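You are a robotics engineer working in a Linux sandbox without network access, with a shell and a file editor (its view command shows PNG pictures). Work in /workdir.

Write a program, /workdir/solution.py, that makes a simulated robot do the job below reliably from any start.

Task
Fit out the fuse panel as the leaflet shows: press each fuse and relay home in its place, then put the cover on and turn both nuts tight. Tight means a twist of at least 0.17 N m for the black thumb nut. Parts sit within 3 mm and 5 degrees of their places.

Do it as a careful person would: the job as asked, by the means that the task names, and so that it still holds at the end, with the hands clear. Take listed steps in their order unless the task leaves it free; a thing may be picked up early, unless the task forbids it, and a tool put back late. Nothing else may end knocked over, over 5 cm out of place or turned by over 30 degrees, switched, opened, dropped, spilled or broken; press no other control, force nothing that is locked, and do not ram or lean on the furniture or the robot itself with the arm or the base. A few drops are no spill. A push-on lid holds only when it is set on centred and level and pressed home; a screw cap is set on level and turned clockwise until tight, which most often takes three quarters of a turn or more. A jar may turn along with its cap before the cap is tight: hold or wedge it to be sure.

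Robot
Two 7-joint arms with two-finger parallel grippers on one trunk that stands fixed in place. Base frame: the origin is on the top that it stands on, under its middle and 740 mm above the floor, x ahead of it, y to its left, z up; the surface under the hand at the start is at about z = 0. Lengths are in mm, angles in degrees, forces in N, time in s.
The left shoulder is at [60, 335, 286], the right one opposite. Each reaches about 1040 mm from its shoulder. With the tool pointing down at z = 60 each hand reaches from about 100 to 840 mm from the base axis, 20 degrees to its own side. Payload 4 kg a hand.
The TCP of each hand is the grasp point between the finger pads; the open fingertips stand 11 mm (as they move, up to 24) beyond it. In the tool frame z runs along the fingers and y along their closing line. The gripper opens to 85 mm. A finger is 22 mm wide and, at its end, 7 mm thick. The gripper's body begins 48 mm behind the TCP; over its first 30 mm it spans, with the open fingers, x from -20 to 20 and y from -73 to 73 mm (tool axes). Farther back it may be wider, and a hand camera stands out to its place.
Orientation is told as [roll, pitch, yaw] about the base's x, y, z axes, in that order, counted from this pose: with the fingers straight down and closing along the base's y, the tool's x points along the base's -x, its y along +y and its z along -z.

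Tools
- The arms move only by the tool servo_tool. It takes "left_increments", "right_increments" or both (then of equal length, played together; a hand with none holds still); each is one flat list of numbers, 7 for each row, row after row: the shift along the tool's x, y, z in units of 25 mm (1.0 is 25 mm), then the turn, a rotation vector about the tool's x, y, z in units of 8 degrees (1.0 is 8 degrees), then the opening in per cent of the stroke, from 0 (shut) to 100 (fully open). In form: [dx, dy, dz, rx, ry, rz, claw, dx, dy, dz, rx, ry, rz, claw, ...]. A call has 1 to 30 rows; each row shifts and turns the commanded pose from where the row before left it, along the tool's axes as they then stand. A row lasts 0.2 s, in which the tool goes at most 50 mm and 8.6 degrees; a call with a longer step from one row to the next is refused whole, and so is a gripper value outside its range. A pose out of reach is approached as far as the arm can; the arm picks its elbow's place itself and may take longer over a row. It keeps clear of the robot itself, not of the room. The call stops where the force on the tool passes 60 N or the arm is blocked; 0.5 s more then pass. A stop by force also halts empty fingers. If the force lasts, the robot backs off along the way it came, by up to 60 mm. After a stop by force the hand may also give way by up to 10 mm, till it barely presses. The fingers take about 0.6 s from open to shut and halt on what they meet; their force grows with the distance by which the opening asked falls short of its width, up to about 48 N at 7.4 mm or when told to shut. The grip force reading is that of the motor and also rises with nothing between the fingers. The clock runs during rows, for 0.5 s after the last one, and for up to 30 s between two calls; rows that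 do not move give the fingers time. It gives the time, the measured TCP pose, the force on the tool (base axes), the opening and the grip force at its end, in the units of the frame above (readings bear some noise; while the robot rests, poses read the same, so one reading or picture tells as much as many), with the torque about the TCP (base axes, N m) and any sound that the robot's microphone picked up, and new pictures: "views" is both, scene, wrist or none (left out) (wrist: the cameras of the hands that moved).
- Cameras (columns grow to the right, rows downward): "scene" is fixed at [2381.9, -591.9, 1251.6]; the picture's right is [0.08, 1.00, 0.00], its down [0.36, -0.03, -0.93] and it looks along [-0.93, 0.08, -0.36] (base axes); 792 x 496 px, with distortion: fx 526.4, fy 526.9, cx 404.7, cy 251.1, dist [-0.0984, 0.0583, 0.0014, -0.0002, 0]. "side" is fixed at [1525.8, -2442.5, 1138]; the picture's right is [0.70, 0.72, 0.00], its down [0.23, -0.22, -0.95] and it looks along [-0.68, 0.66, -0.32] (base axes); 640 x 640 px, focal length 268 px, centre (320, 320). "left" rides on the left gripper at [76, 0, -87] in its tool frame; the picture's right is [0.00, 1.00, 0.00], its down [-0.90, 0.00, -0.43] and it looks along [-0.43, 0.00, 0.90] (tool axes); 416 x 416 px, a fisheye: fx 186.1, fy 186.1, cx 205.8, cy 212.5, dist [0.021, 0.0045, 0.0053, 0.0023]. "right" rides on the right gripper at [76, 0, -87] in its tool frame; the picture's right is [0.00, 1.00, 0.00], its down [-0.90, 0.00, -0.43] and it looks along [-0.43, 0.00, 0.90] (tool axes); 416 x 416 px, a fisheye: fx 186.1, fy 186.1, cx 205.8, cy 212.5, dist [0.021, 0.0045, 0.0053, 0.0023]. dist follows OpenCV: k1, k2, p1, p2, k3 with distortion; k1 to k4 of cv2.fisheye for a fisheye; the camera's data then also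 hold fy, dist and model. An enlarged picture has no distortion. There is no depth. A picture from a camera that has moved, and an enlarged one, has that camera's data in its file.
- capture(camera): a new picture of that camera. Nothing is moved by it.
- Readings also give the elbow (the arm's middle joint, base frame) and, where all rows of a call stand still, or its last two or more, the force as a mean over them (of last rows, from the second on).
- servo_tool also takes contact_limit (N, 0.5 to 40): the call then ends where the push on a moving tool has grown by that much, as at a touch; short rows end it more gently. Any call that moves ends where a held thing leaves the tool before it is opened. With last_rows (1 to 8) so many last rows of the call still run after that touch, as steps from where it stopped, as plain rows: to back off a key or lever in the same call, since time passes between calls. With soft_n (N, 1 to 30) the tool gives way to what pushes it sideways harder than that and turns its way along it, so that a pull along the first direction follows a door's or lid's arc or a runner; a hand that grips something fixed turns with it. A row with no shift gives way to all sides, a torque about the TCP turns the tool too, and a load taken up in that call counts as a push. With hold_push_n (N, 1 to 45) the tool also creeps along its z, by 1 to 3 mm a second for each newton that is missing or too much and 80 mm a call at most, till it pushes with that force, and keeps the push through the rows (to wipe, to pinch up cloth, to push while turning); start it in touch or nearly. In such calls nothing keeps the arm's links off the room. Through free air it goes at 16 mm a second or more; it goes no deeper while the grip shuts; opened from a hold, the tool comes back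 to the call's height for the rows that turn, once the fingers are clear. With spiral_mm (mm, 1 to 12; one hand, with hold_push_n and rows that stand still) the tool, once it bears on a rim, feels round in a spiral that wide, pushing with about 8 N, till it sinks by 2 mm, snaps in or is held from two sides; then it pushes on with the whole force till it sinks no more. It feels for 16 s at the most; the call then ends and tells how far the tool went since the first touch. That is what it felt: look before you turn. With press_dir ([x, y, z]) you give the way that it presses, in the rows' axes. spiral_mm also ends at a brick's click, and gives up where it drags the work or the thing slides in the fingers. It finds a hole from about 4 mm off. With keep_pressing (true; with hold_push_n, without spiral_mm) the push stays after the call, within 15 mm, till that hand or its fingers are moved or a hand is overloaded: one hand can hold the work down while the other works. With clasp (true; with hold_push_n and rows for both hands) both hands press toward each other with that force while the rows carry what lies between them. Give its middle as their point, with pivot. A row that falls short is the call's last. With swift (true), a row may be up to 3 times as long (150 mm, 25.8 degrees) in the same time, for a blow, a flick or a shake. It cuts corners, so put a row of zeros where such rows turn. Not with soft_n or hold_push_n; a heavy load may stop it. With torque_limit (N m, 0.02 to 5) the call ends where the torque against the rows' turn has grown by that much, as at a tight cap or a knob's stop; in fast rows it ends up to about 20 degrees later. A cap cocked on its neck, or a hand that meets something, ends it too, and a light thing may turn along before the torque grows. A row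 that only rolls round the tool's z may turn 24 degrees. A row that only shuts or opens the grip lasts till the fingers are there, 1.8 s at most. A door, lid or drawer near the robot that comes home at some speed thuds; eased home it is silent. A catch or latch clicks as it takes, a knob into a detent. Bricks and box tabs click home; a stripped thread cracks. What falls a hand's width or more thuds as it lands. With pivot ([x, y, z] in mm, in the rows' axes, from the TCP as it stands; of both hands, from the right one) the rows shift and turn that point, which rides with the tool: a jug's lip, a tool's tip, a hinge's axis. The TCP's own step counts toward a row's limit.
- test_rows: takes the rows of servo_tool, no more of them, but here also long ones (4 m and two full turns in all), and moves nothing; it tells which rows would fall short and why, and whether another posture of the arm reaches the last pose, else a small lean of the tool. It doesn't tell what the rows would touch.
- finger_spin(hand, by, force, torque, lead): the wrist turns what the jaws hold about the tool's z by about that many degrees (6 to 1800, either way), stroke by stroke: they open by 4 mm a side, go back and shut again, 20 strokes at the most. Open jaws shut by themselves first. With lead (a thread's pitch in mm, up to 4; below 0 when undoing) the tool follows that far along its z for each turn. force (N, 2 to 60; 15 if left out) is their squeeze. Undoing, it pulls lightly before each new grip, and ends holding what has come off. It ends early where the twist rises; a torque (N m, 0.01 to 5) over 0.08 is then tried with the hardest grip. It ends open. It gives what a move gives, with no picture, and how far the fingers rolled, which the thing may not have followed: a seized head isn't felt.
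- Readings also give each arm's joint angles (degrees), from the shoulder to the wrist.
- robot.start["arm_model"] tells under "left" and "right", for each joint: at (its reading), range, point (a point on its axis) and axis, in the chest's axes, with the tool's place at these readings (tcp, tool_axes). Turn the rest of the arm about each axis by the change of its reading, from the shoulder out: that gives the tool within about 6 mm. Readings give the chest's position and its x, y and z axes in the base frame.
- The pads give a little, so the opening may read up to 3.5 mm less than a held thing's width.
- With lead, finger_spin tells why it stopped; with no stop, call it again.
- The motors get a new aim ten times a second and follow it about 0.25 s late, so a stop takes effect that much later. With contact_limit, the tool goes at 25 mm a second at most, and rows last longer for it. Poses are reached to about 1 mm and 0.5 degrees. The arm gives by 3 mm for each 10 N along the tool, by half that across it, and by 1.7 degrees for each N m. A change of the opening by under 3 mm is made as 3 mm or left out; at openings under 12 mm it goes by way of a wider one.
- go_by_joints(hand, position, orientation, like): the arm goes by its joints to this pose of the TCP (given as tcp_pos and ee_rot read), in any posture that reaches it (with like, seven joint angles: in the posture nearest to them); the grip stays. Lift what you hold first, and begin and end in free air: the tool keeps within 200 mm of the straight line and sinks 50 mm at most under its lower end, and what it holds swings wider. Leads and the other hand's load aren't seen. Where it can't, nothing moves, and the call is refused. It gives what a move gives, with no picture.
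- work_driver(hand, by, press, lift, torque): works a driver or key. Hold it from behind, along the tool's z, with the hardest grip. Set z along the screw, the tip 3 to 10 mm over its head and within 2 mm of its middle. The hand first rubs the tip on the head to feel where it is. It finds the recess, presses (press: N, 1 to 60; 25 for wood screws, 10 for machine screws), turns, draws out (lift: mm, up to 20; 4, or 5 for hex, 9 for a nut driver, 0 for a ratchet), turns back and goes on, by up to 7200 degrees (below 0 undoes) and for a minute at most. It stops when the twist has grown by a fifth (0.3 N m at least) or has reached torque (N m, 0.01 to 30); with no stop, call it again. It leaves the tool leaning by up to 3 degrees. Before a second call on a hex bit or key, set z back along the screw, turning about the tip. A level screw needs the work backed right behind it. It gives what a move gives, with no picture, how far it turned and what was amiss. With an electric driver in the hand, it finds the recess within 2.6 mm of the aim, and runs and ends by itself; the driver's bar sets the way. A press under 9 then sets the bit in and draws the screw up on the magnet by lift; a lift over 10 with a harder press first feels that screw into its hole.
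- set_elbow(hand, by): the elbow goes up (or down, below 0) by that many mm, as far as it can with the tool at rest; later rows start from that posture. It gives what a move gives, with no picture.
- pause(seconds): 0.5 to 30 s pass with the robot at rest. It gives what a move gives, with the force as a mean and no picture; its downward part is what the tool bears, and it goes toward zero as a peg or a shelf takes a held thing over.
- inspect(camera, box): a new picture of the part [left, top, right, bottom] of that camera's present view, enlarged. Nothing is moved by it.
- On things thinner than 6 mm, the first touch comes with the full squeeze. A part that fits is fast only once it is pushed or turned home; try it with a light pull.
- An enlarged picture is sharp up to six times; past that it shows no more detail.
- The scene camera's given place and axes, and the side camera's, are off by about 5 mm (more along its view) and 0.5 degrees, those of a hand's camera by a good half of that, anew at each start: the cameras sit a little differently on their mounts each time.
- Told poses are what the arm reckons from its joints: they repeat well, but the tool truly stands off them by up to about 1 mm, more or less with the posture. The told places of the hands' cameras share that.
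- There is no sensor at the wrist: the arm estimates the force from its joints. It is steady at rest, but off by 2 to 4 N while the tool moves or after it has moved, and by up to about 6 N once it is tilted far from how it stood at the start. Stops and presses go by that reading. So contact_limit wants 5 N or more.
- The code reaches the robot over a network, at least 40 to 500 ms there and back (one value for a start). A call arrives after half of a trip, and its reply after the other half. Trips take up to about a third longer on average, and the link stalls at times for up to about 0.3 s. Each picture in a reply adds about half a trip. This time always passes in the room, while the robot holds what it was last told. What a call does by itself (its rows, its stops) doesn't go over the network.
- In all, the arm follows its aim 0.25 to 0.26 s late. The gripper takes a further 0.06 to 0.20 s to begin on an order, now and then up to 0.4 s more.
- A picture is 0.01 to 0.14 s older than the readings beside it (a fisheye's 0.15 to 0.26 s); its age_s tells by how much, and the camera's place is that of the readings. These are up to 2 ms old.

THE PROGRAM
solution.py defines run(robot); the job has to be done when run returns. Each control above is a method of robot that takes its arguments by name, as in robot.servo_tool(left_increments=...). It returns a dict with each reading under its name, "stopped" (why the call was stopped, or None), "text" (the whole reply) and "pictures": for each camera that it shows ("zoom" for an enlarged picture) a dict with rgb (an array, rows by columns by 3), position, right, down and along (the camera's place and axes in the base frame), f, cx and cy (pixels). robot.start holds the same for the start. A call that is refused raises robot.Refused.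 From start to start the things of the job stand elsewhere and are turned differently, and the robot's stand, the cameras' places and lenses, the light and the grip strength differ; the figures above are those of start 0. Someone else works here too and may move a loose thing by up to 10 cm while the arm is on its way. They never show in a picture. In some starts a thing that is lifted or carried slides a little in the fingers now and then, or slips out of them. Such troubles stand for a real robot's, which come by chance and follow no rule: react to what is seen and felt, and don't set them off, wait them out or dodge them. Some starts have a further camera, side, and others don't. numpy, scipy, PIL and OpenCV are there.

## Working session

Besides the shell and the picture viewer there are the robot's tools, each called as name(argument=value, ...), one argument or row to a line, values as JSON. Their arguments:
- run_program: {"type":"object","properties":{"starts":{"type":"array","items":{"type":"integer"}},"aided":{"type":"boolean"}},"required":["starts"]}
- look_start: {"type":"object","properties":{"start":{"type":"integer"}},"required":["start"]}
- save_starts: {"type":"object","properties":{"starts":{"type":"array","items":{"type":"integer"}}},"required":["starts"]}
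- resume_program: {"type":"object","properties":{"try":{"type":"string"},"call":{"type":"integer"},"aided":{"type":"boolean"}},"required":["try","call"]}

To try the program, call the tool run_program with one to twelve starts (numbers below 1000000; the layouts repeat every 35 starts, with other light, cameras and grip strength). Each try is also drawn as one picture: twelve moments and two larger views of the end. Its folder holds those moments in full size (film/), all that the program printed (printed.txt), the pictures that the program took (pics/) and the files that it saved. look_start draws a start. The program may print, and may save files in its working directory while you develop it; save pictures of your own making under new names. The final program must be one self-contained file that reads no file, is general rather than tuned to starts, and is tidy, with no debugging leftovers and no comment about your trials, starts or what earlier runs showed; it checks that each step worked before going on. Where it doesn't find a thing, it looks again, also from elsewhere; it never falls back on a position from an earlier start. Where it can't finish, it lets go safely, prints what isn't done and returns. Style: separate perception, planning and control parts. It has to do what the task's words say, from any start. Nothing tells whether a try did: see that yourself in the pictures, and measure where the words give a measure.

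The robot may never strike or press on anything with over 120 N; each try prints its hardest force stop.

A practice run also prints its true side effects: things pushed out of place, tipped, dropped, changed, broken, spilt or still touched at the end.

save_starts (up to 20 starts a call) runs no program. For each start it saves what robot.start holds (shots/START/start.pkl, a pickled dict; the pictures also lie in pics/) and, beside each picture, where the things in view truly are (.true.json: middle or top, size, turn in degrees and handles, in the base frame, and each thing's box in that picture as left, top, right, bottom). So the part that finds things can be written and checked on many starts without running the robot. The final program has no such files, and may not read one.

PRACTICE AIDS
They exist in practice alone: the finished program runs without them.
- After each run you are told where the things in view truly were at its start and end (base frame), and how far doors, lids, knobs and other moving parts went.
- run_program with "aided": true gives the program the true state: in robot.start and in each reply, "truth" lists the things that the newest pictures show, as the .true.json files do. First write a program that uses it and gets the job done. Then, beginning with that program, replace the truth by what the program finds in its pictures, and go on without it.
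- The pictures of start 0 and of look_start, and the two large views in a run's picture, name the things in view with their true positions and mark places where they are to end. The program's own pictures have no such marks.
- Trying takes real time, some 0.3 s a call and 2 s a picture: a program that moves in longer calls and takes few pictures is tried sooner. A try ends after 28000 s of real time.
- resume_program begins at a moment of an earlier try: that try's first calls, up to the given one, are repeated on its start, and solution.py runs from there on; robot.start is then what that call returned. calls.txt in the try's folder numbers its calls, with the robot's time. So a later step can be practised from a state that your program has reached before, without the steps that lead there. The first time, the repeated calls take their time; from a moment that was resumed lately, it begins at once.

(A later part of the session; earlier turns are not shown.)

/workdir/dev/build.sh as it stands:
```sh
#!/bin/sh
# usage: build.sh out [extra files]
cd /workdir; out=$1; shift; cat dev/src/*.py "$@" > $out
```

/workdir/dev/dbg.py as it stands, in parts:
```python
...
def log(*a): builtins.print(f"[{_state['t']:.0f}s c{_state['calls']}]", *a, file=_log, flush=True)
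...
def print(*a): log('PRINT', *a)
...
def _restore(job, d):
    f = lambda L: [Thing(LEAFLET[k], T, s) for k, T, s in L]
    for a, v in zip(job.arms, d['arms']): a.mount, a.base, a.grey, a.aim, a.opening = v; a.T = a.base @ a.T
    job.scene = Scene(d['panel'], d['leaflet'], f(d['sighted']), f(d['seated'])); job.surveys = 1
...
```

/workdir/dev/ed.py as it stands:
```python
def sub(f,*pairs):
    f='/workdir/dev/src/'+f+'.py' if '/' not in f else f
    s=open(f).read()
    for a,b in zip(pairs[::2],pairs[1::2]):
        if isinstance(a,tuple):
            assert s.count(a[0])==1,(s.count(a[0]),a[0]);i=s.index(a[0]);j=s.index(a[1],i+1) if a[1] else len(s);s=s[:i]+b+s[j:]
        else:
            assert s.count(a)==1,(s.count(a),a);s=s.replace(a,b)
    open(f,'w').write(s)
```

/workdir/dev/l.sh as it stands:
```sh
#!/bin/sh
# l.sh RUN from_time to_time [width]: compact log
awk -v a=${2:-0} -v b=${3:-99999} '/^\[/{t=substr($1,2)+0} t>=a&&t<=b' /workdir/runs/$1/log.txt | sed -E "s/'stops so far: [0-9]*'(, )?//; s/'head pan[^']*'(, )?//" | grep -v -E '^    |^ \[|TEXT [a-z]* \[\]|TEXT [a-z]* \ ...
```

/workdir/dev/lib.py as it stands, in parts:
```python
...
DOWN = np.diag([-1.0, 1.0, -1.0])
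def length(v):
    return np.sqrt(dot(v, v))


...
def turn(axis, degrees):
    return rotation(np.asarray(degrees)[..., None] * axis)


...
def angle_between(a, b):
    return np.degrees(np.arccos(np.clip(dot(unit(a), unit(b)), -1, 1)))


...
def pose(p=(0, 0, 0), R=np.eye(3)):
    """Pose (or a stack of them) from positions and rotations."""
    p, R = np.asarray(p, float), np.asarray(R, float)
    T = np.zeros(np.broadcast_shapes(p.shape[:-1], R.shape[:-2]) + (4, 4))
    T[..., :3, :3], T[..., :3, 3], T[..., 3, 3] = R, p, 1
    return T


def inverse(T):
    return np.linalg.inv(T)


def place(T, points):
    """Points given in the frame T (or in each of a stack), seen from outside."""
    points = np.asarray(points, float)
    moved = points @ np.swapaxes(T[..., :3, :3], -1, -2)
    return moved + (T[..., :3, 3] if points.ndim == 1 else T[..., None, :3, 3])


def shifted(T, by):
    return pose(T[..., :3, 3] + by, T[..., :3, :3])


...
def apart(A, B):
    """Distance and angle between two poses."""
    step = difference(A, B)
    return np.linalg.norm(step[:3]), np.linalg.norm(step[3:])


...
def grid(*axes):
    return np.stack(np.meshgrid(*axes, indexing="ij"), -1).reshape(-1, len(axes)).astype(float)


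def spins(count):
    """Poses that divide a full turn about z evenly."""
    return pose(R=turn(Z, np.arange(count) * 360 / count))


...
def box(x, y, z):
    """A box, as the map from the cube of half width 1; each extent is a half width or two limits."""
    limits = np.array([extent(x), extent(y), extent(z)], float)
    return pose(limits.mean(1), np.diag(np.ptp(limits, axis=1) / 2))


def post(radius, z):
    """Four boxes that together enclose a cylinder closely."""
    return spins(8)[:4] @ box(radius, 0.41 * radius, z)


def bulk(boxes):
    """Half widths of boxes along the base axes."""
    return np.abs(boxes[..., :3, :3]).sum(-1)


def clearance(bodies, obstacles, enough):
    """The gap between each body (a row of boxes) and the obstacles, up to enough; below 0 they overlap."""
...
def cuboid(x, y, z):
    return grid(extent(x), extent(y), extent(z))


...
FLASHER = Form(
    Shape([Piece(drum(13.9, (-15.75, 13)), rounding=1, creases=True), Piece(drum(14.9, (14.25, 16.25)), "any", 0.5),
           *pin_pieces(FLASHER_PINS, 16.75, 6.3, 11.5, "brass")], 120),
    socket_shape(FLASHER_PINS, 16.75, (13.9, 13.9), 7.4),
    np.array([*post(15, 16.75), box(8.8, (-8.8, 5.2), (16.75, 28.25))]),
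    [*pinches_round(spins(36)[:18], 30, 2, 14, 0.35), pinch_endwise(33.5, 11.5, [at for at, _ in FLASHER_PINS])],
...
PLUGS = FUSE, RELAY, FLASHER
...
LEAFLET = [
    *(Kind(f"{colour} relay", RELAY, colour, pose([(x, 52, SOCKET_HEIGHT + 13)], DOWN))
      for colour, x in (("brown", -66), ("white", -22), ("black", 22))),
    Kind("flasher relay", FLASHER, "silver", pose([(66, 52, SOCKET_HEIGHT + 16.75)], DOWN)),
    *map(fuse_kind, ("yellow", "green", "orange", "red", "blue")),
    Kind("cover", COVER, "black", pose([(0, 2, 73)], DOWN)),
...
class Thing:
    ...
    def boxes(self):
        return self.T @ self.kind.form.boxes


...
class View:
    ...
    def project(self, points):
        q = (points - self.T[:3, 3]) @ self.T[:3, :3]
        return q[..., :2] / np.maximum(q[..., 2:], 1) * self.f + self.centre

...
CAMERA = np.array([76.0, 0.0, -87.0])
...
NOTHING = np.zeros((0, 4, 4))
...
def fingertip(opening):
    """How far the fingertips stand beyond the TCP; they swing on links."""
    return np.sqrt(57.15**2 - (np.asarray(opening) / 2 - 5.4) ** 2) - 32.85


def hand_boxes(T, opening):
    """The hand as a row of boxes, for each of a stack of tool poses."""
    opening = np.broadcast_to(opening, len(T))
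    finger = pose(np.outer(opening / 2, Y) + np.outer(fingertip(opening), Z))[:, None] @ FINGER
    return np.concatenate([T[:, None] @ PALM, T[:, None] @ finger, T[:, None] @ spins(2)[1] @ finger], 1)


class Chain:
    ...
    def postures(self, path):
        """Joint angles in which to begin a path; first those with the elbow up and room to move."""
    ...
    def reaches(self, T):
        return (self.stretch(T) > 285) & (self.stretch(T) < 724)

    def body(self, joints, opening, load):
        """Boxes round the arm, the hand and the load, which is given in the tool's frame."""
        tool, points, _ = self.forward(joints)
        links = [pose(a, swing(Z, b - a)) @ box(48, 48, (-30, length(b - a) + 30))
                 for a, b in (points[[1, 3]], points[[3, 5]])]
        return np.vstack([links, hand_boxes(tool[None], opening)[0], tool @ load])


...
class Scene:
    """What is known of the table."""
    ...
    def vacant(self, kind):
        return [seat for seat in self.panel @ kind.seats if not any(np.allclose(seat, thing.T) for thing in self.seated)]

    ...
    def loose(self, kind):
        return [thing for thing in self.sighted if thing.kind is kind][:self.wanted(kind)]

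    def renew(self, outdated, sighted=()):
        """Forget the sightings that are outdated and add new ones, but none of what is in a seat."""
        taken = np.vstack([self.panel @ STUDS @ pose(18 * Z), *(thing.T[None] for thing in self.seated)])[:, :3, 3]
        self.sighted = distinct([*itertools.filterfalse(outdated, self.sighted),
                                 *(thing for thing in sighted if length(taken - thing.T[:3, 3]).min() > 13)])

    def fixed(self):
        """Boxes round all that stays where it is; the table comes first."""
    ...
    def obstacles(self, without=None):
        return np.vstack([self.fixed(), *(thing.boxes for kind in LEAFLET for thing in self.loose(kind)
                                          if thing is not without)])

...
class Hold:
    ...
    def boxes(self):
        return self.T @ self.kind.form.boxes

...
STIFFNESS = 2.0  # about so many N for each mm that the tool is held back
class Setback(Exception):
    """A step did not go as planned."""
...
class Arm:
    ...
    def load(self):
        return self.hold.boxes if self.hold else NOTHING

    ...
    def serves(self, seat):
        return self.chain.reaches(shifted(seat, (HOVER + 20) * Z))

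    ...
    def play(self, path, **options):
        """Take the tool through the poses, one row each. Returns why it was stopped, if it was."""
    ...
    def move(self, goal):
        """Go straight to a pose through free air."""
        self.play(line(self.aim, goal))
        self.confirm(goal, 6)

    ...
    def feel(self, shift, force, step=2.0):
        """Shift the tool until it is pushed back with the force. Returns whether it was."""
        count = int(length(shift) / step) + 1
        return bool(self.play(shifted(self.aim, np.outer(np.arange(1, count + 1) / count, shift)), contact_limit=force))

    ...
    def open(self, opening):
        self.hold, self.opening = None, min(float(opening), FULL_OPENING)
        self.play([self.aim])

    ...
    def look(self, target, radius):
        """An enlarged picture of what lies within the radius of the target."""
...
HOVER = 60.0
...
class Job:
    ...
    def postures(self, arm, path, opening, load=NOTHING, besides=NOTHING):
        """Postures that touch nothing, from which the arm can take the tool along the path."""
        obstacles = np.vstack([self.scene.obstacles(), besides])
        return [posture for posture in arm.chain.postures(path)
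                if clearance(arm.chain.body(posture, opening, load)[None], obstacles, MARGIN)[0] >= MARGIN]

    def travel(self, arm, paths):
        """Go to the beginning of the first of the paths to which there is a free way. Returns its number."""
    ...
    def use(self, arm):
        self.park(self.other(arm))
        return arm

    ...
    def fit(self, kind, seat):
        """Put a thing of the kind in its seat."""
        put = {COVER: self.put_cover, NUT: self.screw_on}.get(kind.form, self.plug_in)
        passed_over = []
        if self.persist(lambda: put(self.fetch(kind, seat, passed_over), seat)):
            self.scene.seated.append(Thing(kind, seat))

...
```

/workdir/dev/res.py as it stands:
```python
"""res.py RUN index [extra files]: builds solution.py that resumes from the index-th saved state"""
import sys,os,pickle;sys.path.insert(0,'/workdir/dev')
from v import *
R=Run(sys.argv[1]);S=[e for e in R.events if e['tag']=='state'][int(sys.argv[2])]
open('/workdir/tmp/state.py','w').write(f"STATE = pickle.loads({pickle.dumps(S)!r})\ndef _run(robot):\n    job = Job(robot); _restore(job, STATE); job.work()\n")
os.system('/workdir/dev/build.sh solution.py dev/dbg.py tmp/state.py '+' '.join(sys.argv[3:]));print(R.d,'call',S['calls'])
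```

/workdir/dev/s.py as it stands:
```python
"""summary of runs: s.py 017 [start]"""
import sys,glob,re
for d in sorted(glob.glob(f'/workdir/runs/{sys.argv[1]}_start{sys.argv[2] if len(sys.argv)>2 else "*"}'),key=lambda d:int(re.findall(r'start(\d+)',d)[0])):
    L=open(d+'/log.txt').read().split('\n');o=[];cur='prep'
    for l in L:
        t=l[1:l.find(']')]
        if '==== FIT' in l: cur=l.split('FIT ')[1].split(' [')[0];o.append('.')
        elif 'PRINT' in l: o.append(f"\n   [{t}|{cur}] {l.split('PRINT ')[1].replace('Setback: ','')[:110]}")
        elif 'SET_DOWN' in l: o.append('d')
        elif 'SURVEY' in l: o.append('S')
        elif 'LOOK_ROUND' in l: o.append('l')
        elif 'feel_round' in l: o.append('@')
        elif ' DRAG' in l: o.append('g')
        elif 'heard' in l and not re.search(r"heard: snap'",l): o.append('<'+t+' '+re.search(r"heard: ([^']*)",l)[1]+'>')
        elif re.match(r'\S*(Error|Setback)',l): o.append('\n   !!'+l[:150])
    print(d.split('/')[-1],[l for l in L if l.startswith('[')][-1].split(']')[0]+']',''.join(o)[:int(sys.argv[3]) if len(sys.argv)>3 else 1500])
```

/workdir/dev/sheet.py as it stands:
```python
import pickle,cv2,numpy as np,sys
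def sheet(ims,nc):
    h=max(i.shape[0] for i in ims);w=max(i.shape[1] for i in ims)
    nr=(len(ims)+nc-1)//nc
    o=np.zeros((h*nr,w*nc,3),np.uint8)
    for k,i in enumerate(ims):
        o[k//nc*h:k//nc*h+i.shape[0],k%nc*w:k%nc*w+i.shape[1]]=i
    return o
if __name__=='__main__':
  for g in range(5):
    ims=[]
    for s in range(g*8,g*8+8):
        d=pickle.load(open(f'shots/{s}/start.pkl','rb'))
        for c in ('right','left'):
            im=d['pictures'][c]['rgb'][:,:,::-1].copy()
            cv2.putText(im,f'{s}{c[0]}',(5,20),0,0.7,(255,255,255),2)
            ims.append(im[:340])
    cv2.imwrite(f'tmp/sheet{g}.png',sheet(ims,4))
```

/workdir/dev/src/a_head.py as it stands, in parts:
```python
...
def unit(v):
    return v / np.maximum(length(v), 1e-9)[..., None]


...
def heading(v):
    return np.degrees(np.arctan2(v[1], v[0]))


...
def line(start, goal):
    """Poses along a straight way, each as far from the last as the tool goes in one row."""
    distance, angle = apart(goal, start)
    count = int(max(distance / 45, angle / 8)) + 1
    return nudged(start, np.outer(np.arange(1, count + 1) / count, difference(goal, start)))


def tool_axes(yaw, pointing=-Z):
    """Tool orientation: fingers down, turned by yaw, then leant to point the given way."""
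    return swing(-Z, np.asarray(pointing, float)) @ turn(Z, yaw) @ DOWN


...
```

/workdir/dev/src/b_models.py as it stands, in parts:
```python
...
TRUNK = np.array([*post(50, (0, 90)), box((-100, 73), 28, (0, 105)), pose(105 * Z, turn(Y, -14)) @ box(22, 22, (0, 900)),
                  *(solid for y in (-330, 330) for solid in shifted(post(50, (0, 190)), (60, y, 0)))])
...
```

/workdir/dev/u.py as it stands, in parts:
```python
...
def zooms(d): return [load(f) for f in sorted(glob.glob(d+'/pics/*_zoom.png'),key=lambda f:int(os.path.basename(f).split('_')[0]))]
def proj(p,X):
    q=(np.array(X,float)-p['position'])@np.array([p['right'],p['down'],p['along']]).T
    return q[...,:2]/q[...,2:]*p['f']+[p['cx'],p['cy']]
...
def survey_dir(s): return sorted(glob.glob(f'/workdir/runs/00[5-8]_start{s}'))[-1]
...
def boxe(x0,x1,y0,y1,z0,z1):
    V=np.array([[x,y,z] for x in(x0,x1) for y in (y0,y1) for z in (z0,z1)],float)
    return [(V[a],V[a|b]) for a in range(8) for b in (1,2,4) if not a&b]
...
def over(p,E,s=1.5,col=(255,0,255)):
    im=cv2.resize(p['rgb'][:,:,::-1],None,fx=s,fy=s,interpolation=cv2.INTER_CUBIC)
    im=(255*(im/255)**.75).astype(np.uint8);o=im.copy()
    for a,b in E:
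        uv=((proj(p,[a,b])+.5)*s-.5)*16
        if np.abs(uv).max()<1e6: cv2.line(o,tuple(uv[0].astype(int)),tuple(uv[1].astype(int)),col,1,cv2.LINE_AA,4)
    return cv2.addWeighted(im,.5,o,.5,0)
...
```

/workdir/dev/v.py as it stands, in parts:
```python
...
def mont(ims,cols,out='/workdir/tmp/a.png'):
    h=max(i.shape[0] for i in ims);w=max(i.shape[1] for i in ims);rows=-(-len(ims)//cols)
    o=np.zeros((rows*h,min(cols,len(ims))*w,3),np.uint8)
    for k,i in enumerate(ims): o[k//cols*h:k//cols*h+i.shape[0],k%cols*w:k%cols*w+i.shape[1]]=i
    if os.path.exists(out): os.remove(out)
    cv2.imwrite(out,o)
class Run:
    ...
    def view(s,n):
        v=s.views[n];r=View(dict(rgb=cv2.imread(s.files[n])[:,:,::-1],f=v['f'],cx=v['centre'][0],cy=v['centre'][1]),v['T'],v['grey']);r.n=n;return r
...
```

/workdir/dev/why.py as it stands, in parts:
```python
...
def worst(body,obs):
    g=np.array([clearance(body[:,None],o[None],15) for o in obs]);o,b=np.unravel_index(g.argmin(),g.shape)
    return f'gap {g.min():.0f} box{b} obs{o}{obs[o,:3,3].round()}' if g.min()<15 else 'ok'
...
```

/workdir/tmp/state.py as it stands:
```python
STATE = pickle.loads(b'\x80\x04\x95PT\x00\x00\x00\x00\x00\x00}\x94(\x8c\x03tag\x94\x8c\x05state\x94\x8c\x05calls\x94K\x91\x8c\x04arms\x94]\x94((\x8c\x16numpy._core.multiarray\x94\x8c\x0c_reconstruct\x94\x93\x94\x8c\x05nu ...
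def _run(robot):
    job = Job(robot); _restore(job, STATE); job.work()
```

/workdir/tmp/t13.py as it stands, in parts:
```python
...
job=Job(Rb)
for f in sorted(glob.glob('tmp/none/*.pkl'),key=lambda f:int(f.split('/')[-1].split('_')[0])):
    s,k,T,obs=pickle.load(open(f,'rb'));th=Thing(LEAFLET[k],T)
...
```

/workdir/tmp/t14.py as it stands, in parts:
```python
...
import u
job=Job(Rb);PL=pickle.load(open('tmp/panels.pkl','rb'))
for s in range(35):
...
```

```bash
cd /workdir && python - <<'E'
import sys;sys.path.insert(0,'dev')
from ed import sub
sub('d_plan','def set_downs(','''def drags(thing, chains, obstacles):
    """Ways to draw a thing into the open with the shut fingers on its top: the arm's number and two tool poses."""
    form, middle = thing.kind.form, thing.T[:3, 3]
    shifts = np.vstack([reach * spins(24)[:, :3, 0] for reach in (20, 35, 50, 70, 90, 120)])
    stages = np.linspace(0, 1, 17)[:, None, None] * shifts
    room = clearance(shifted(thing.boxes, stages.reshape(-1, 1, 3) + 1.5 * Z), obstacles[1:], 30).reshape(17, -1)
    squeeze = np.maximum(min(room[0, 0], 0) - room, 0)
    remoteness = np.abs(length(middle + shifts) - 500)
    cost = length(shifts) / 12 - room[-1] + 3 * squeeze.max(0) + 4 * squeeze.mean(0) + np.maximum(remoteness - 320, 0) / 3

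    lean, bearing, yaw = grid([0, 15, 30, 42, 55], np.arange(0, 360, 30), np.arange(0, 360, 30))[132:].T
    R = turn(turn(Z, bearing) @ X, lean) @ turn(Z, yaw) @ DOWN
    tips = place(pose(R=R), cuboid(11, 7, [fingertip(0)]))
    weights = np.exp(tips[..., 2].min(1, keepdims=True) - tips[..., 2])
    touch = np.c_[np.einsum("nk,nki->ni", weights / weights.sum(1)[:, None], tips)[:, :2], tips[..., 2].min(1)]
    top = middle + Z / np.abs(inverse(thing.boxes[0])[:3, 2]).max() if form is not FLASHER else middle + 15 * Z
    T = pose(top - touch, R)
    for shift in shifts[np.argsort(cost)[:8]]:
        gap = np.min([clearance(hand_boxes(shifted(T, share * shift), 0), obstacles, 4)
                      for share in np.linspace(0, 1, 7)], 0)
        for i in np.argsort(lean / 10 - gap):
            for number, chain in enumerate(chains):
                if gap[i] > 0.5 and chain.reaches(T[i]):
                    yield number, T[i], shifted(T[i], shift)


def set_downs(''')
sub('f_job',('    def pick(self','        def detour'),'''    def drag(self, thing):
        """Draw a thing to where the fingers have room round it."""
        options = drags(thing, [arm.chain for arm in self.arms], self.scene.obstacles(thing))
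        for number, start, end in itertools.islice(options, 200):
            arm, path = self.arms[number], [start @ pose(-HOVER * Z), start, end]
            if self.postures(arm, path, 0):
                break
        else:
            raise Setback(f"the fingers cannot get at the {thing.kind.name}")
        shift = (end - start)[:3, 3]
        self.use(arm).open(0)
        self.travel(arm, [path])
        arm.move(shifted(start, 8 * Z))
        arm.feel(-16 * Z, 6)
        arm.rub(shift, 10)
        self.scene.renew(lambda old: old is thing, [Thing(thing.kind, shifted(thing.T, shift))])
        arm.move(shifted(arm.aim, 10 * Z))
        arm.move(arm.aim @ pose(-HOVER * Z))

    def pick(self, thing, seat):
        """Pick a thing up and return the arm that has it. Without room for the fingers, only move it."""
''',
'''            raise Setback(f"the fingers have no room round the {thing.kind.name}")
''','''            return self.drag(thing)
''',
'''        for _ in range(3):
            thing = self.find''','''        for _ in range(5):
            thing = self.find''',
'''            if arm.hold.upright and arm.serves(seat):
                return arm''','''            if not arm:
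                continue
            if arm.hold.upright and arm.serves(seat):
                return arm''')
sub('e_arm',('    def feel_round(','    def open('),'''    def bear_down(self, path, force, **options):
        self.play(path, hold_push_n=force, press_dir=(-self.T[2, :3]).tolist(), **options)
        self.aim = shifted(self.T, -Z * max(self.force[2], 0) / STIFFNESS * (not self.stopped))

    def feel_round(self, width, force):
        """Feel for a hole in a spiral, bearing down, and press into it."""
        self.bear_down([self.aim] * 3, force, spiral_mm=width)

    def rub(self, shift, force):
        """Shift the tool along a surface while it bears down on it."""
        self.bear_down(shifted(self.aim, np.outer(np.linspace(-0.15, 1, 30).clip(0), shift)), force)

''')
E
dev/build.sh dev/lib.py; cat > tmp/t15.py <<'E'
import sys,pickle,time,glob;sys.path.insert(0,'/workdir/dev')
from why import *
job=Job(Rb);PL=pickle.load(open('tmp/panels.pkl','rb'));ims=[]
for f in sorted(glob.glob('tmp/none/*.pkl'),key=lambda f:int(f.split('/')[-1].split('_')[0])):
    s,k,T,obs=pickle.load(open(f,'rb'));th=Thing(LEAFLET[k],T);job.scene=Scene(*PL[s],[th]);t=time.time();x,y=T[:2,3];ex=[]
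    for i,(n,a,b) in enumerate(itertools.islice(drags(th,[a.chain for a in job.arms],obs),200)):
        if job.postures(job.arms[n],[a@pose(-60*Z),a,b],0):
            print(f[9:-4],i,n,(b-a)[:2,3],round(angle_between(a[:3,2],-Z)),f'{time.time()-t:.1f}s');ex=[(B,(0,200,0)) for B in shifted(th.boxes,(b-a)[:3,3])];break
    else: print(f,'none')
    im=np.full((200,200,3),255,np.uint8)
    for B,c in [(b,(255-min(200,int(30+6*(b[2,3]+bulk(b)[2]))),)*3) for b in sorted(obs[1:],key=lambda b:b[2,3])]+[(b,(0,0,255)) for b in th.boxes]+ex:
        P=place(B,cuboid(1,1,1))[:,:2];P=((P-[x,y])*[.8,-.8]+100).astype(np.int32);cv2.fillConvexPoly(im,cv2.convexHull(P),c)
    cv2.putText(im,f[9:-4],(2,12),0,.45,(255,0,0));im[-1]=0;im[:,-1]=0;ims.append(im)
mont(ims,6)
E
OMP_NUM_THREADS=1 python tmp/t15.py
```

```text
1_3 0 0 [84.9 84.9] 30 0.3s
1_5 0 0 [-120.    0.] 42 0.2s
3_3 14 0 [ 77.9 -45. ] 15 0.5s
4_3 0 0 [ 0. 20.] 0 0.3s
4_1 0 0 [-20.   0.] 0 0.2s
10_2 0 0 [-77.9  45. ] 0 0.3s
10_5 0 0 [ 0. 70.] 0 0.2s
tmp/none/11_2.pkl none
17_1 0 1 [  60.  -103.9] 15 0.2s
18_6 0 0 [-12.9 -48.3] 0 0.2s
18_8 0 0 [49.5 49.5] 0 0.3s
21_3 10 1 [48.3 12.9] 15 0.4s
21_1 0 0 [25.  43.3] 0 0.3s
23_2 0 0 [   0. -120.] 15 0.3s
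tmp/none/25_1.pkl none
25_3 0 0 [45.  77.9] 15 0.2s
31_1 0 0 [ -60.  -103.9] 0 0.3s
34_1 0 0 [ -31.1 -115.9] 0 0.3s
```

View /workdir/tmp/a.png

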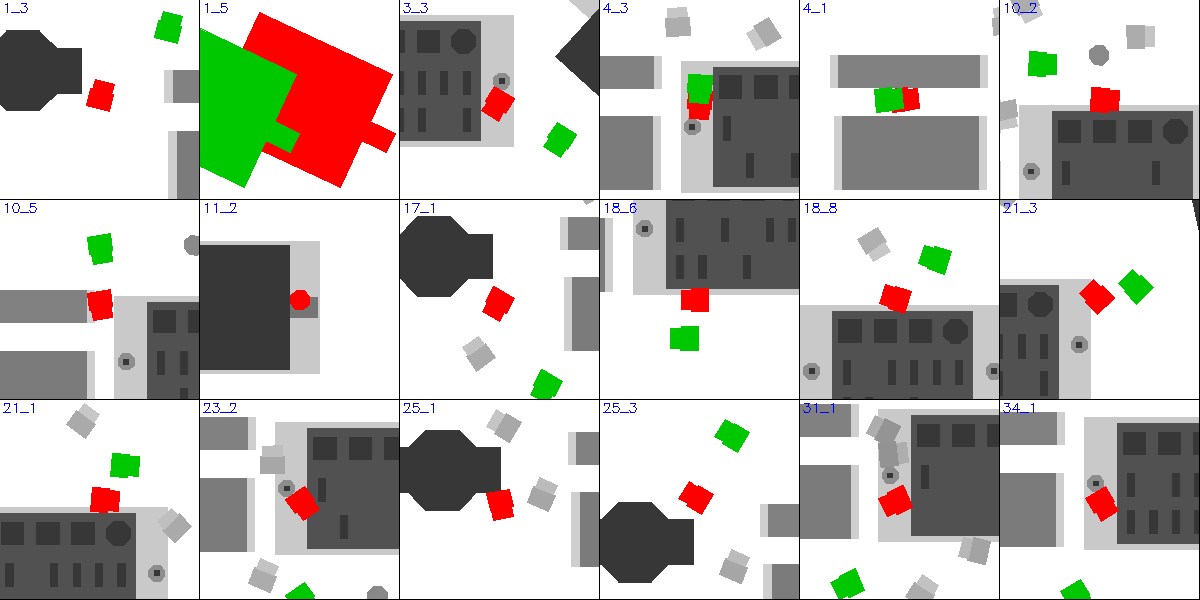

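```bash
cd /workdir && cat > tmp/t16.py <<'E'
import sys,pickle,time,glob;sys.path.insert(0,'/workdir/dev')
from why import *
import u
job=Job(Rb);PL=pickle.load(open('tmp/panels.pkl','rb'))
s,k,T,obs=pickle.load(open('tmp/none/25_1.pkl','rb'));th=Thing(LEAFLET[k],T);job.scene=Scene(*PL[s],[th])
D=list(drags(th,[a.chain for a in job.arms],obs));print(len(D))
for n,a,b in D[:12]:
    c=job.arms[n].chain;P=c.postures([a]);print(n,a[:3,2],a[:3,0],(b-a)[:2,3],[(p,worst(c.body(p,0,NOTHING),obs)) for p in P[:1]],len(c.postures([a@pose(-60*Z),a,b])))
s,k,T,obs=pickle.load(open('tmp/none/4_3.pkl','rb'));th=Thing(LEAFLET[k],T)
print([(b-a)[:2,3] for n,a,b in drags(th,[job.right.chain],obs) if a[2,2]<-.999 and a[0,0]>.99])
Z_=u.zooms(u.survey_dir(25));ims=[]
for p in Z_:
    uv=u.proj(p,[72,-37,4])
    if (uv>20).all() and (uv<396).all(): ims.append(u.over(p,u.boxe(-100,73,-28,28,0,105),1.2))
mont(ims[:2],2)
E
OMP_NUM_THREADS=1 python tmp/t16.py
```

```text
0
[array([ 0., 20.]), array([-5.2, 19.3]), array([-10. ,  17.3]), array([-14.1,  14.1]), array([-17.3,  10. ]), array([-19.3,   5.2]), array([ 0., 35.]), array([-9.1, 33.8])]
```

View /workdir/tmp/a.png

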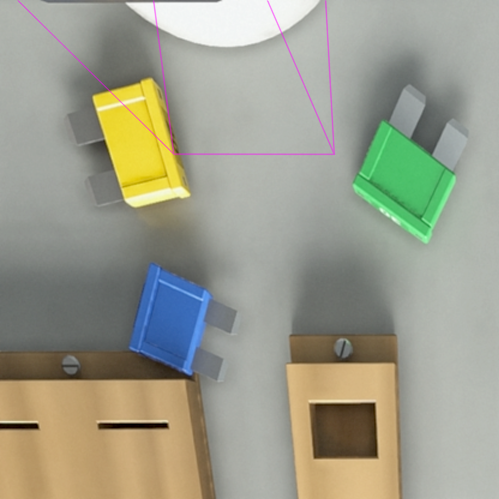

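```bash
cd /workdir && cat > tmp/exp3.py <<'E'
def _run(robot):
    job = Job(robot); _restore(job, STATE); arm = job.use(job.right)
    for eye in ((200, -200, 130), (260, -60, 150), (160, -160, 220)):
        eye = np.array(eye, float); tgt = np.array([20, 0, 70.]); d = unit(tgt - eye)
        P = []
        for lean in (40, 30, 50):
            R = turn(Z, heading(d)) @ turn(Y, -lean) @ tool_axes(180); P.append([pose(eye + 50 * Z - R @ CAMERA, R)])
        try: job.travel(arm, P); arm.look(tgt, 110)
        except Setback as e: log(e)
    arm = job.use(job.left)
    for eye in ((130, 230, 130), (200, 200, 130)):
        eye = np.array(eye, float); tgt = np.array([20, 0, 70.]); d = unit(tgt - eye)
        P = []
        for lean in (40, 30, 20, 0):
            R = turn(Z, heading(d)) @ turn(Y, -lean) @ tool_axes(180); P.append([pose(eye + 50 * Z - R @ CAMERA, R)])
        try: job.travel(arm, P); arm.look(tgt, 110)
        except Setback as e: log(e)
E
python dev/res.py 021_start0 0 tmp/exp3.py
```

```text
/workdir/runs/021_start0 call 102
```

resume_program(
  try="021_start0",
  call=102,
)

```text
start 0: the program ran to its end; ended at 184 s after 13 calls; force stops 0; side effects: none; picture: runs/023_start0/film.png
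truly, at the start (base frame, mm): panel cover middle [872.0, -7.0, 34.0], turned -2.0 degrees; yellow blade fuse middle [171.0, 46.0, 4.0], turned 63.0 degrees; yellow blade fuse middle [131.0, -98.0, 4.0], turned 5.0 degrees; yellow blade fuse middle [379.0, 81.0, 4.0], turned -53.0 degrees; yellow blade fuse middle [552.0, 90.0, 4.0], turned -111.0 degrees; green blade fuse middle [313.0, -218.0, 4.0], turned -127.0 degrees; green blade fuse middle [435.0, 51.0, 4.0], turned -5.0 degrees; green blade fuse middle [218.0, 105.0, 4.0], turned -25.0 degrees; orange blade fuse middle [470.0, 12.0, 8.0], turned -180.0 degrees; orange blade fuse middle [300.0, 128.0, 4.0], turned -53.0 degrees; red blade fuse middle [580.0, -250.0, 4.0], turned 2.0 degrees; blue blade fuse middle [545.0, -171.0, 4.0], turned -37.0 degrees; blue blade fuse middle [463.0, 134.0, 4.0], turned 12.0 degrees; brown relay middle [495.0, -261.0, 14.0], turned -140.0 degrees; white relay middle [231.0, 177.0, 14.0], turned -53.0 degrees; black relay middle [258.0, -229.0, 14.0], turned 95.0 degrees
truly, at the end (base frame, mm): panel cover middle [872.0, -7.0, 34.0], turned -2.0 degrees; yellow blade fuse middle [171.0, 46.0, 4.0], turned 63.0 degrees; yellow blade fuse middle [131.0, -98.0, 4.0], turned 5.0 degrees; yellow blade fuse middle [379.0, 81.0, 4.0], turned -53.0 degrees; yellow blade fuse middle [552.0, 90.0, 4.0], turned -111.0 degrees; green blade fuse middle [313.0, -218.0, 4.0], turned -127.0 degrees; green blade fuse middle [435.0, 51.0, 4.0], turned -5.0 degrees; green blade fuse middle [218.0, 105.0, 4.0], turned -25.0 degrees; orange blade fuse middle [470.0, 12.0, 8.0], turned -180.0 degrees; orange blade fuse middle [300.0, 128.0, 4.0], turned -53.0 degrees; red blade fuse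 middle [580.0, -250.0, 4.0], turned 2.0 degrees; blue blade fuse middle [545.0, -171.0, 4.0], turned -37.0 degrees; blue blade fuse middle [463.0, 134.0, 4.0], turned 12.0 degrees; brown relay middle [495.0, -261.0, 14.0], turned -140.0 degrees; white relay middle [231.0, 177.0, 14.0], turned -53.0 degrees; black relay middle [258.0, -229.0, 14.0], turned 95.0 degrees
```

```bash
cd /workdir && dev/l.sh 023_start0; cat > tmp/t17.py <<'E'
import sys;sys.path.insert(0,'dev')
from v import *
A=Run('023_start0');ims=[]
for n in range(len(A.views)):
    v=A.view(n);im=cv2.imread(A.files[n])
    for B in TRUNK[4:-8]:
        P=v.project(place(B,cuboid(1,1,1))).astype(int)
        for a in range(8):
            for b in (1,2,4):
                if not a&b: cv2.line(im,tuple(map(int,P[a])),tuple(map(int,P[a|b])),(255,0,255),1)
    ims.append(im)
mont(ims,3)
E
python tmp/t17.py
```

```text
[184s c13] no free way for the left arm
[184s c13] no free way for the left arm
```

View /workdir/tmp/a.png

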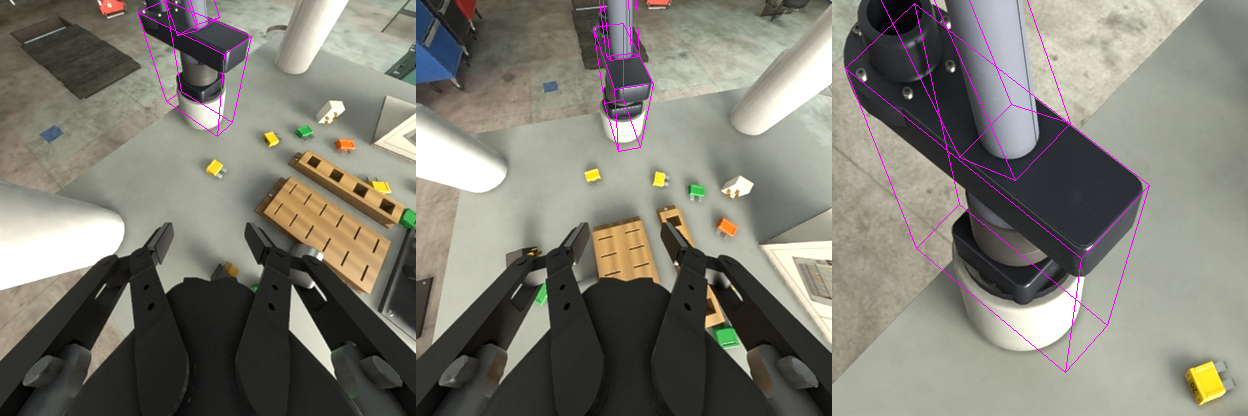

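```bash
cd /workdir && python - <<'E'
import sys;sys.path.insert(0,'dev')
from ed import sub
sub('b_models',('TRUNK = np.array(','                  *(solid for y'),'''TRUNK = np.array([*post(50, (0, 70)), box((-100, 73), 28, (68, 105)),
                  pose(105 * Z, turn(Y, -14)) @ box(22, 22, (0, 900)),
''')
sub('c_see','within = (np.abs(place(inverse(fixtures), points)[..., :2]) < 1).all(-1)','within = (np.abs(place(inverse(fixtures), points + Z)) < 1).all(-1)',
'"""The height of the table, or of the fixture on it, under each point."""','"""The height of the fixture, if any, that stands on each point of the table."""')
E
cat > dev/hard.py <<'E'
def _work(self):
    sc = self.scene
    H = [(clearance(t.boxes[None], sc.fixed()[1:], 30)[0] - 40 * (length(t.T[:3, 3]) < 125), t) for k in LEAFLET if k.form in PLUGS for t in sc.loose(k)]
    H = [t for g, t in sorted(H, key=lambda h: h[0]) if g < 3][:HARD]
    log('PRINT hard', *(f"{t.kind.colour}{place(inverse(sc.panel), t.T[:3, 3])[:2].astype(int)}" for t in H))
    for t in H:
        sc.sighted.sort(key=lambda o: not (o.kind is t.kind and apart(o.T, t.T)[0] < 20))
        self.fit(t.kind, sc.vacant(t.kind)[0])
Job.work = _work
ATTEMPTS = 3; HARD = 4
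E
dev/build.sh solution.py dev/dbg.py dev/hard.py; dev/build.sh dev/lib.py; python -c "import solution"
```

```text
(no output)
```

run_program(
  starts=[1,4,10,18,25,31],
)

```text
start 1: the program ran to its end; ended at 744 s after 333 calls; force stops 0; side effects: none; picture: runs/024_start1/film.png
truly, at the start (base frame, mm): panel cover middle [941.0, -44.0, 34.0], turned 155.0 degrees; yellow blade fuse middle [414.0, -238.0, 4.0], turned 130.0 degrees; yellow blade fuse middle [224.0, -293.0, 4.0], turned 120.0 degrees; yellow blade fuse middle [519.0, 82.0, 4.0], turned -91.0 degrees; yellow blade fuse middle [480.0, 10.0, 4.0], turned 114.0 degrees; green blade fuse middle [600.0, -184.0, 7.0], turned -90.0 degrees; green blade fuse middle [314.0, -296.0, 4.0], turned 117.0 degrees; green blade fuse middle [342.0, 100.0, 4.0], turned 75.0 degrees; orange blade fuse middle [257.0, 76.0, 4.0], turned -20.0 degrees; orange blade fuse middle [203.0, -55.0, 4.0], turned -9.0 degrees; red blade fuse middle [380.0, -335.0, 4.0], turned -119.0 degrees; blue blade fuse middle [100.0, -28.0, 4.0], turned 79.0 degrees; blue blade fuse middle [413.0, 4.0, 7.0], turned 90.0 degrees; brown relay middle [516.0, -237.0, 14.0], turned -26.0 degrees; white relay middle [150.0, -223.0, 14.0], turned -17.0 degrees; black relay middle [98.0, 57.0, 14.0], turned 9.0 degrees
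truly, at the end (base frame, mm): panel cover middle [941.0, -44.0, 34.0], turned 155.0 degrees; yellow blade fuse middle [414.0, -238.0, 4.0], turned 130.0 degrees; yellow blade fuse middle [224.0, -293.0, 4.0], turned 120.0 degrees; yellow blade fuse middle [519.0, 82.0, 4.0], turned -91.0 degrees; yellow blade fuse middle [480.0, 10.0, 4.0], turned 114.0 degrees; green blade fuse middle [516.0, -90.0, 28.0], turned 180.0 degrees; green blade fuse middle [314.0, -296.0, 4.0], turned 117.0 degrees; green blade fuse middle [342.0, 100.0, 4.0], turned 75.0 degrees; orange blade fuse middle [257.0, 76.0, 4.0], turned -20.0 degrees; orange blade fuse middle [203.0, -55.0, 4.0], turned -9.0 degrees; red blade fuse middle [380.0, -335.0, 4.0], turned -119.0 degrees; blue blade fuse middle [488.0, -90.0, 28.0], turned 180.0 degrees; blue blade fuse middle [572.0, -136.0, 28.0], turned 0.0 degrees; brown relay middle [516.0, -237.0, 14.0], turned -26.0 degrees; white relay middle [150.0, -223.0, 14.0], turned -17.0 degrees; black relay middle [552.0, -38.0, 32.0], turned 0.0 degrees

start 4: the program ran to its end; ended at 1012 s after 481 calls; force stops 1, the hardest at 60 N; side effects: none; picture: runs/024_start4/film.png
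truly, at the start (base frame, mm): panel cover middle [937.0, -24.0, 34.0], turned 14.0 degrees; yellow blade fuse middle [405.0, -148.0, 8.0], turned -175.0 degrees; yellow blade fuse middle [274.0, -54.0, 4.0], turned 2.0 degrees; yellow blade fuse middle [281.0, -226.0, 4.0], turned -47.0 degrees; yellow blade fuse middle [151.0, -278.0, 4.0], turned -155.0 degrees; green blade fuse middle [426.0, -59.0, 8.0], turned -93.0 degrees; green blade fuse middle [494.0, -208.0, 4.0], turned 121.0 degrees; green blade fuse middle [147.0, -220.0, 4.0], turned -100.0 degrees; orange blade fuse middle [406.0, 42.0, 4.0], turned 94.0 degrees; orange blade fuse middle [647.0, 73.0, 4.0], turned -69.0 degrees; red blade fuse middle [465.0, -299.0, 4.0], turned -156.0 degrees; blue blade fuse middle [513.0, 26.0, 4.0], turned -148.0 degrees; blue blade fuse middle [198.0, -220.0, 4.0], turned 81.0 degrees; brown relay middle [113.0, -90.0, 14.0], turned 26.0 degrees; white relay middle [229.0, 122.0, 14.0], turned 55.0 degrees; black relay middle [341.0, -283.0, 14.0], turned -116.0 degrees
truly, at the end (base frame, mm): panel cover middle [937.0, -24.0, 34.0], turned 14.0 degrees; yellow blade fuse middle [572.0, -90.0, 28.0], turned -180.0 degrees; yellow blade fuse middle [460.0, -90.0, 28.0], turned -180.0 degrees; yellow blade fuse middle [281.0, -226.0, 4.0], turned -47.0 degrees; yellow blade fuse middle [151.0, -278.0, 4.0], turned -155.0 degrees; green blade fuse middle [427.0, -53.0, 8.0], turned -88.0 degrees; green blade fuse middle [516.0, -90.0, 28.0], turned 180.0 degrees; green blade fuse middle [147.0, -220.0, 4.0], turned -100.0 degrees; orange blade fuse middle [406.0, 42.0, 4.0], turned 94.0 degrees; orange blade fuse middle [647.0, 73.0, 4.0], turned -69.0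 degrees; red blade fuse middle [465.0, -299.0, 4.0], turned -156.0 degrees; blue blade fuse middle [513.0, 26.0, 4.0], turned -148.0 degrees; blue blade fuse middle [198.0, -220.0, 4.0], turned 81.0 degrees; brown relay middle [113.0, -90.0, 14.0], turned 26.0 degrees; white relay middle [229.0, 122.0, 14.0], turned 55.0 degrees; black relay middle [341.0, -283.0, 14.0], turned -116.0 degrees

start 10: the program ran to its end; ended at 734 s after 364 calls; force stops 0; side effects: none; picture: runs/024_start10/film.png
truly, at the start (base frame, mm): panel cover middle [860.0, -34.0, 34.0], turned 126.0 degrees; yellow blade fuse middle [438.0, 56.0, 4.0], turned -82.0 degrees; yellow blade fuse middle [262.0, -251.0, 4.0], turned 58.0 degrees; yellow blade fuse middle [508.0, -210.0, 4.0], turned -85.0 degrees; yellow blade fuse middle [510.0, 2.0, 7.0], turned 90.0 degrees; green blade fuse middle [340.0, 121.0, 4.0], turned 146.0 degrees; green blade fuse middle [443.0, -242.0, 4.0], turned 160.0 degrees; green blade fuse middle [423.0, -79.0, 20.0], turned 78.0 degrees; orange blade fuse middle [107.0, -120.0, 4.0], turned -29.0 degrees; orange blade fuse middle [555.0, 80.0, 4.0], turned 0.0 degrees; red blade fuse middle [333.0, -57.0, 4.0], turned -7.0 degrees; blue blade fuse middle [412.0, 116.0, 4.0], turned -63.0 degrees; blue blade fuse middle [385.0, -16.0, 7.0], turned 0.0 degrees; brown relay middle [104.0, -22.0, 14.0], turned 89.0 degrees; white relay middle [338.0, -318.0, 14.0], turned -100.0 degrees; black relay middle [416.0, -125.0, 18.0], turned 56.0 degrees
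truly, at the end (base frame, mm): panel cover middle [860.0, -34.0, 34.0], turned 126.0 degrees; yellow blade fuse middle [438.0, 56.0, 4.0], turned -82.0 degrees; yellow blade fuse middle [262.0, -251.0, 4.0], turned 58.0 degrees; yellow blade fuse middle [508.0, -210.0, 4.0], turned -85.0 degrees; yellow blade fuse middle [460.0, -90.0, 28.0], turned -180.0 degrees; green blade fuse middle [340.0, 121.0, 4.0], turned 146.0 degrees; green blade fuse middle [443.0, -242.0, 4.0], turned 160.0 degrees; green blade fuse middle [423.0, -79.0, 20.0], turned 78.0 degrees; orange blade fuse middle [107.0, -120.0, 4.0], turned -29.0 degrees; orange blade fuse middle [555.0, 80.0, 4.0], turned 0.0 degrees; red blade fuse middle [333.0, -57.0, 4.0], turned -7.0 degrees; blue blade fuse middle [412.0, 116.0, 4.0], turned -63.0 degrees; blue blade fuse middle [488.0, -90.0, 28.0], turned 180.0 degrees; brown relay middle [104.0, -22.0, 14.0], turned 89.0 degrees; white relay middle [338.0, -318.0, 14.0], turned -100.0 degrees; black relay middle [552.0, -38.0, 32.0], turned 0.0 degrees

start 18: the program ran to its end; ended at 618 s after 353 calls; force stops 0; side effects: none; picture: runs/024_start18/film.png
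truly, at the start (base frame, mm): panel cover middle [947.0, 18.0, 34.0], turned -23.0 degrees; yellow blade fuse middle [189.0, 93.0, 4.0], turned 157.0 degrees; yellow blade fuse middle [464.0, 153.0, 4.0], turned 103.0 degrees; yellow blade fuse middle [193.0, 15.0, 4.0], turned -43.0 degrees; yellow blade fuse middle [435.0, -33.0, 7.0], turned 0.0 degrees; green blade fuse middle [372.0, -8.0, 4.0], turned -2.0 degrees; green blade fuse middle [322.0, -158.0, 4.0], turned 17.0 degrees; green blade fuse middle [349.0, 105.0, 4.0], turned -138.0 degrees; orange blade fuse middle [571.0, 55.0, 7.0], turned 90.0 degrees; orange blade fuse middle [530.0, -130.0, 7.0], turned -90.0 degrees; red blade fuse middle [546.0, 120.0, 4.0], turned -59.0 degrees; blue blade fuse middle [148.0, -160.0, 4.0], turned -137.0 degrees; blue blade fuse middle [186.0, -97.0, 4.0], turned 38.0 degrees; brown relay middle [447.0, -205.0, 14.0], turned -101.0 degrees; white relay middle [331.0, -243.0, 14.0], turned 167.0 degrees; black relay middle [497.0, 58.0, 16.0], turned 90.0 degrees
truly, at the end (base frame, mm): panel cover middle [947.0, 18.0, 34.0], turned -23.0 degrees; yellow blade fuse middle [189.0, 93.0, 4.0], turned 157.0 degrees; yellow blade fuse middle [464.0, 153.0, 4.0], turned 103.0 degrees; yellow blade fuse middle [193.0, 15.0, 4.0], turned -43.0 degrees; yellow blade fuse middle [510.0, -40.0, 28.0], turned 180.0 degrees; green blade fuse middle [372.0, -8.0, 4.0], turned -2.0 degrees; green blade fuse middle [322.0, -158.0, 4.0], turned 17.0 degrees; green blade fuse middle [349.0, 105.0, 4.0], turned -138.0 degrees; orange blade fuse middle [594.0, -40.0, 28.0], turned -180.0 degrees; orange blade fuse middle [650.0, -86.0, 28.0], turned 180.0 degrees; red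 blade fuse middle [546.0, 120.0, 4.0], turned -59.0 degrees; blue blade fuse middle [148.0, -160.0, 4.0], turned -137.0 degrees; blue blade fuse middle [186.0, -97.0, 4.0], turned 38.0 degrees; brown relay middle [447.0, -205.0, 14.0], turned -101.0 degrees; white relay middle [331.0, -243.0, 14.0], turned 167.0 degrees; black relay middle [602.0, 12.0, 32.0], turned 0.0 degrees

start 25: the program ran to its end; ended at 840 s after 352 calls; force stops 0; side effects: none; picture: runs/024_start25/film.png
truly, at the start (base frame, mm): panel cover middle [872.0, -107.0, 34.0], turned -87.0 degrees; yellow blade fuse middle [77.0, -37.0, 4.0], turned -79.0 degrees; yellow blade fuse middle [500.0, -172.0, 4.0], turned -170.0 degrees; yellow blade fuse middle [99.0, -180.0, 4.0], turned 97.0 degrees; yellow blade fuse middle [452.0, 63.0, 4.0], turned -90.0 degrees; green blade fuse middle [373.0, 29.0, 8.0], turned 56.0 degrees; green blade fuse middle [80.0, 60.0, 4.0], turned 149.0 degrees; green blade fuse middle [342.0, 107.0, 4.0], turned -18.0 degrees; orange blade fuse middle [337.0, -254.0, 4.0], turned -137.0 degrees; orange blade fuse middle [321.0, -195.0, 4.0], turned -27.0 degrees; red blade fuse middle [249.0, 114.0, 4.0], turned 128.0 degrees; blue blade fuse middle [129.0, -23.0, 7.0], turned 180.0 degrees; blue blade fuse middle [399.0, -206.0, 4.0], turned 119.0 degrees; brown relay middle [180.0, 156.0, 14.0], turned 123.0 degrees; white relay middle [432.0, 118.0, 14.0], turned -21.0 degrees; black relay middle [531.0, 54.0, 17.0], turned 90.0 degrees
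truly, at the end (base frame, mm): panel cover middle [872.0, -107.0, 34.0], turned -87.0 degrees; yellow blade fuse middle [77.0, -37.0, 4.0], turned -79.0 degrees; yellow blade fuse middle [500.0, -172.0, 4.0], turned -170.0 degrees; yellow blade fuse middle [99.0, -180.0, 4.0], turned 97.0 degrees; yellow blade fuse middle [410.0, -40.0, 28.0], turned -180.0 degrees; green blade fuse middle [373.0, 29.0, 8.0], turned 56.0 degrees; green blade fuse middle [466.0, -40.0, 28.0], turned -180.0 degrees; green blade fuse middle [342.0, 107.0, 4.0], turned -18.0 degrees; orange blade fuse middle [337.0, -254.0, 4.0], turned -137.0 degrees; orange blade fuse middle [321.0, -195.0, 4.0], turned -27.0 degrees; red blade fuse middle [249.0, 114.0, 4.0], turned 128.0 degrees; blue blade fuse middle [438.0, -40.0, 28.0], turned -180.0 degrees; blue blade fuse middle [399.0, -206.0, 4.0], turned 119.0 degrees; brown relay middle [180.0, 156.0, 14.0], turned 123.0 degrees; white relay middle [432.0, 118.0, 14.0], turned -21.0 degrees; black relay middle [502.0, 12.0, 32.0], turned 0.0 degrees

start 31: the program ran to its end; ended at 687 s after 349 calls; force stops 0; side effects: none; picture: runs/024_start31/film.png
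truly, at the start (base frame, mm): panel cover middle [899.0, 38.0, 34.0], turned -163.0 degrees; yellow blade fuse middle [125.0, -117.0, 4.0], turned -55.0 degrees; yellow blade fuse middle [467.0, -12.0, 14.0], turned 98.0 degrees; yellow blade fuse middle [455.0, 18.0, 8.0], turned -122.0 degrees; yellow blade fuse middle [470.0, -71.0, 8.0], turned -156.0 degrees; green blade fuse middle [686.0, 136.0, 4.0], turned 87.0 degrees; green blade fuse middle [579.0, -128.0, 7.0], turned -90.0 degrees; green blade fuse middle [515.0, -179.0, 4.0], turned -122.0 degrees; orange blade fuse middle [158.0, -23.0, 4.0], turned -58.0 degrees; orange blade fuse middle [654.0, -174.0, 4.0], turned -91.0 degrees; red blade fuse middle [208.0, 127.0, 4.0], turned -21.0 degrees; blue blade fuse middle [570.0, 86.0, 4.0], turned -26.0 degrees; blue blade fuse middle [470.0, 165.0, 4.0], turned 82.0 degrees; brown relay middle [370.0, -185.0, 14.0], turned -83.0 degrees; white relay middle [296.0, -174.0, 14.0], turned 178.0 degrees; black relay middle [466.0, 85.0, 14.0], turned 180.0 degrees
truly, at the end (base frame, mm): panel cover middle [899.0, 38.0, 34.0], turned -163.0 degrees; yellow blade fuse middle [125.0, -117.0, 4.0], turned -55.0 degrees; yellow blade fuse middle [510.0, -40.0, 28.0], turned 0.0 degrees; yellow blade fuse middle [622.0, -40.0, 28.0], turned 180.0 degrees; yellow blade fuse middle [538.0, -86.0, 28.0], turned 180.0 degrees; green blade fuse middle [686.0, 136.0, 4.0], turned 87.0 degrees; green blade fuse middle [566.0, -40.0, 28.0], turned 180.0 degrees; green blade fuse middle [515.0, -179.0, 4.0], turned -122.0 degrees; orange blade fuse middle [158.0, -23.0, 4.0], turned -58.0 degrees; orange blade fuse middle [654.0, -174.0, 4.0], turned -91.0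 degrees; red blade fuse middle [208.0, 127.0, 4.0], turned -21.0 degrees; blue blade fuse middle [570.0, 86.0, 4.0], turned -26.0 degrees; blue blade fuse middle [470.0, 165.0, 4.0], turned 82.0 degrees; brown relay middle [352.0, -274.0, 14.0], turned -86.0 degrees; white relay middle [296.0, -174.0, 14.0], turned 178.0 degrees; black relay middle [466.0, 85.0, 14.0], turned 180.0 degrees
```

```bash
cd /workdir && python dev/s.py 024
```

```text
024_start1 [741s c329] S
   [171s c103|prep] hard black[-438  146] blue[-431   55] green[ 76 -91] blue[-112   98]..g.d.
024_start4 [1009s c476] S
   [185s c103|prep] hard yellow[-261   35] yellow[-122  -64] green[-106   38].d..lllllSg
   [910s c423|green fuse] the left jaws shut to 21.7 mm on the green fuse.l
024_start10 [732s c362] S
   [142s c103|prep] hard brown[-427   62] yellow[-25  90] blue[-146   78] black[-115  -29].
   [199s c117|brown relay] no free way for the left arm.l
   [277s c138|brown relay] no free way for the left arm.ll
   [390s c182|brown relay] no free way for the left arm..d.d.
024_start18 [616s c349] S
   [150s c103|prep] hard orange[-3 94] orange[-43 -90] black[-78  96] yellow[-144   12].d.d..d
024_start25 [837s c350] S
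   [175s c103|prep] hard yellow[-404    8] green[-394   98] black[46 95] blue[-354   11].
   [223s c116|yellow fuse] no free way for the left arm..g..d
024_start31 [684s c347] S
   [172s c103|prep] hard green[  2 -88] yellow[-119   26] yellow[-119   54] yellow[-103  -28].d.d..gl
```

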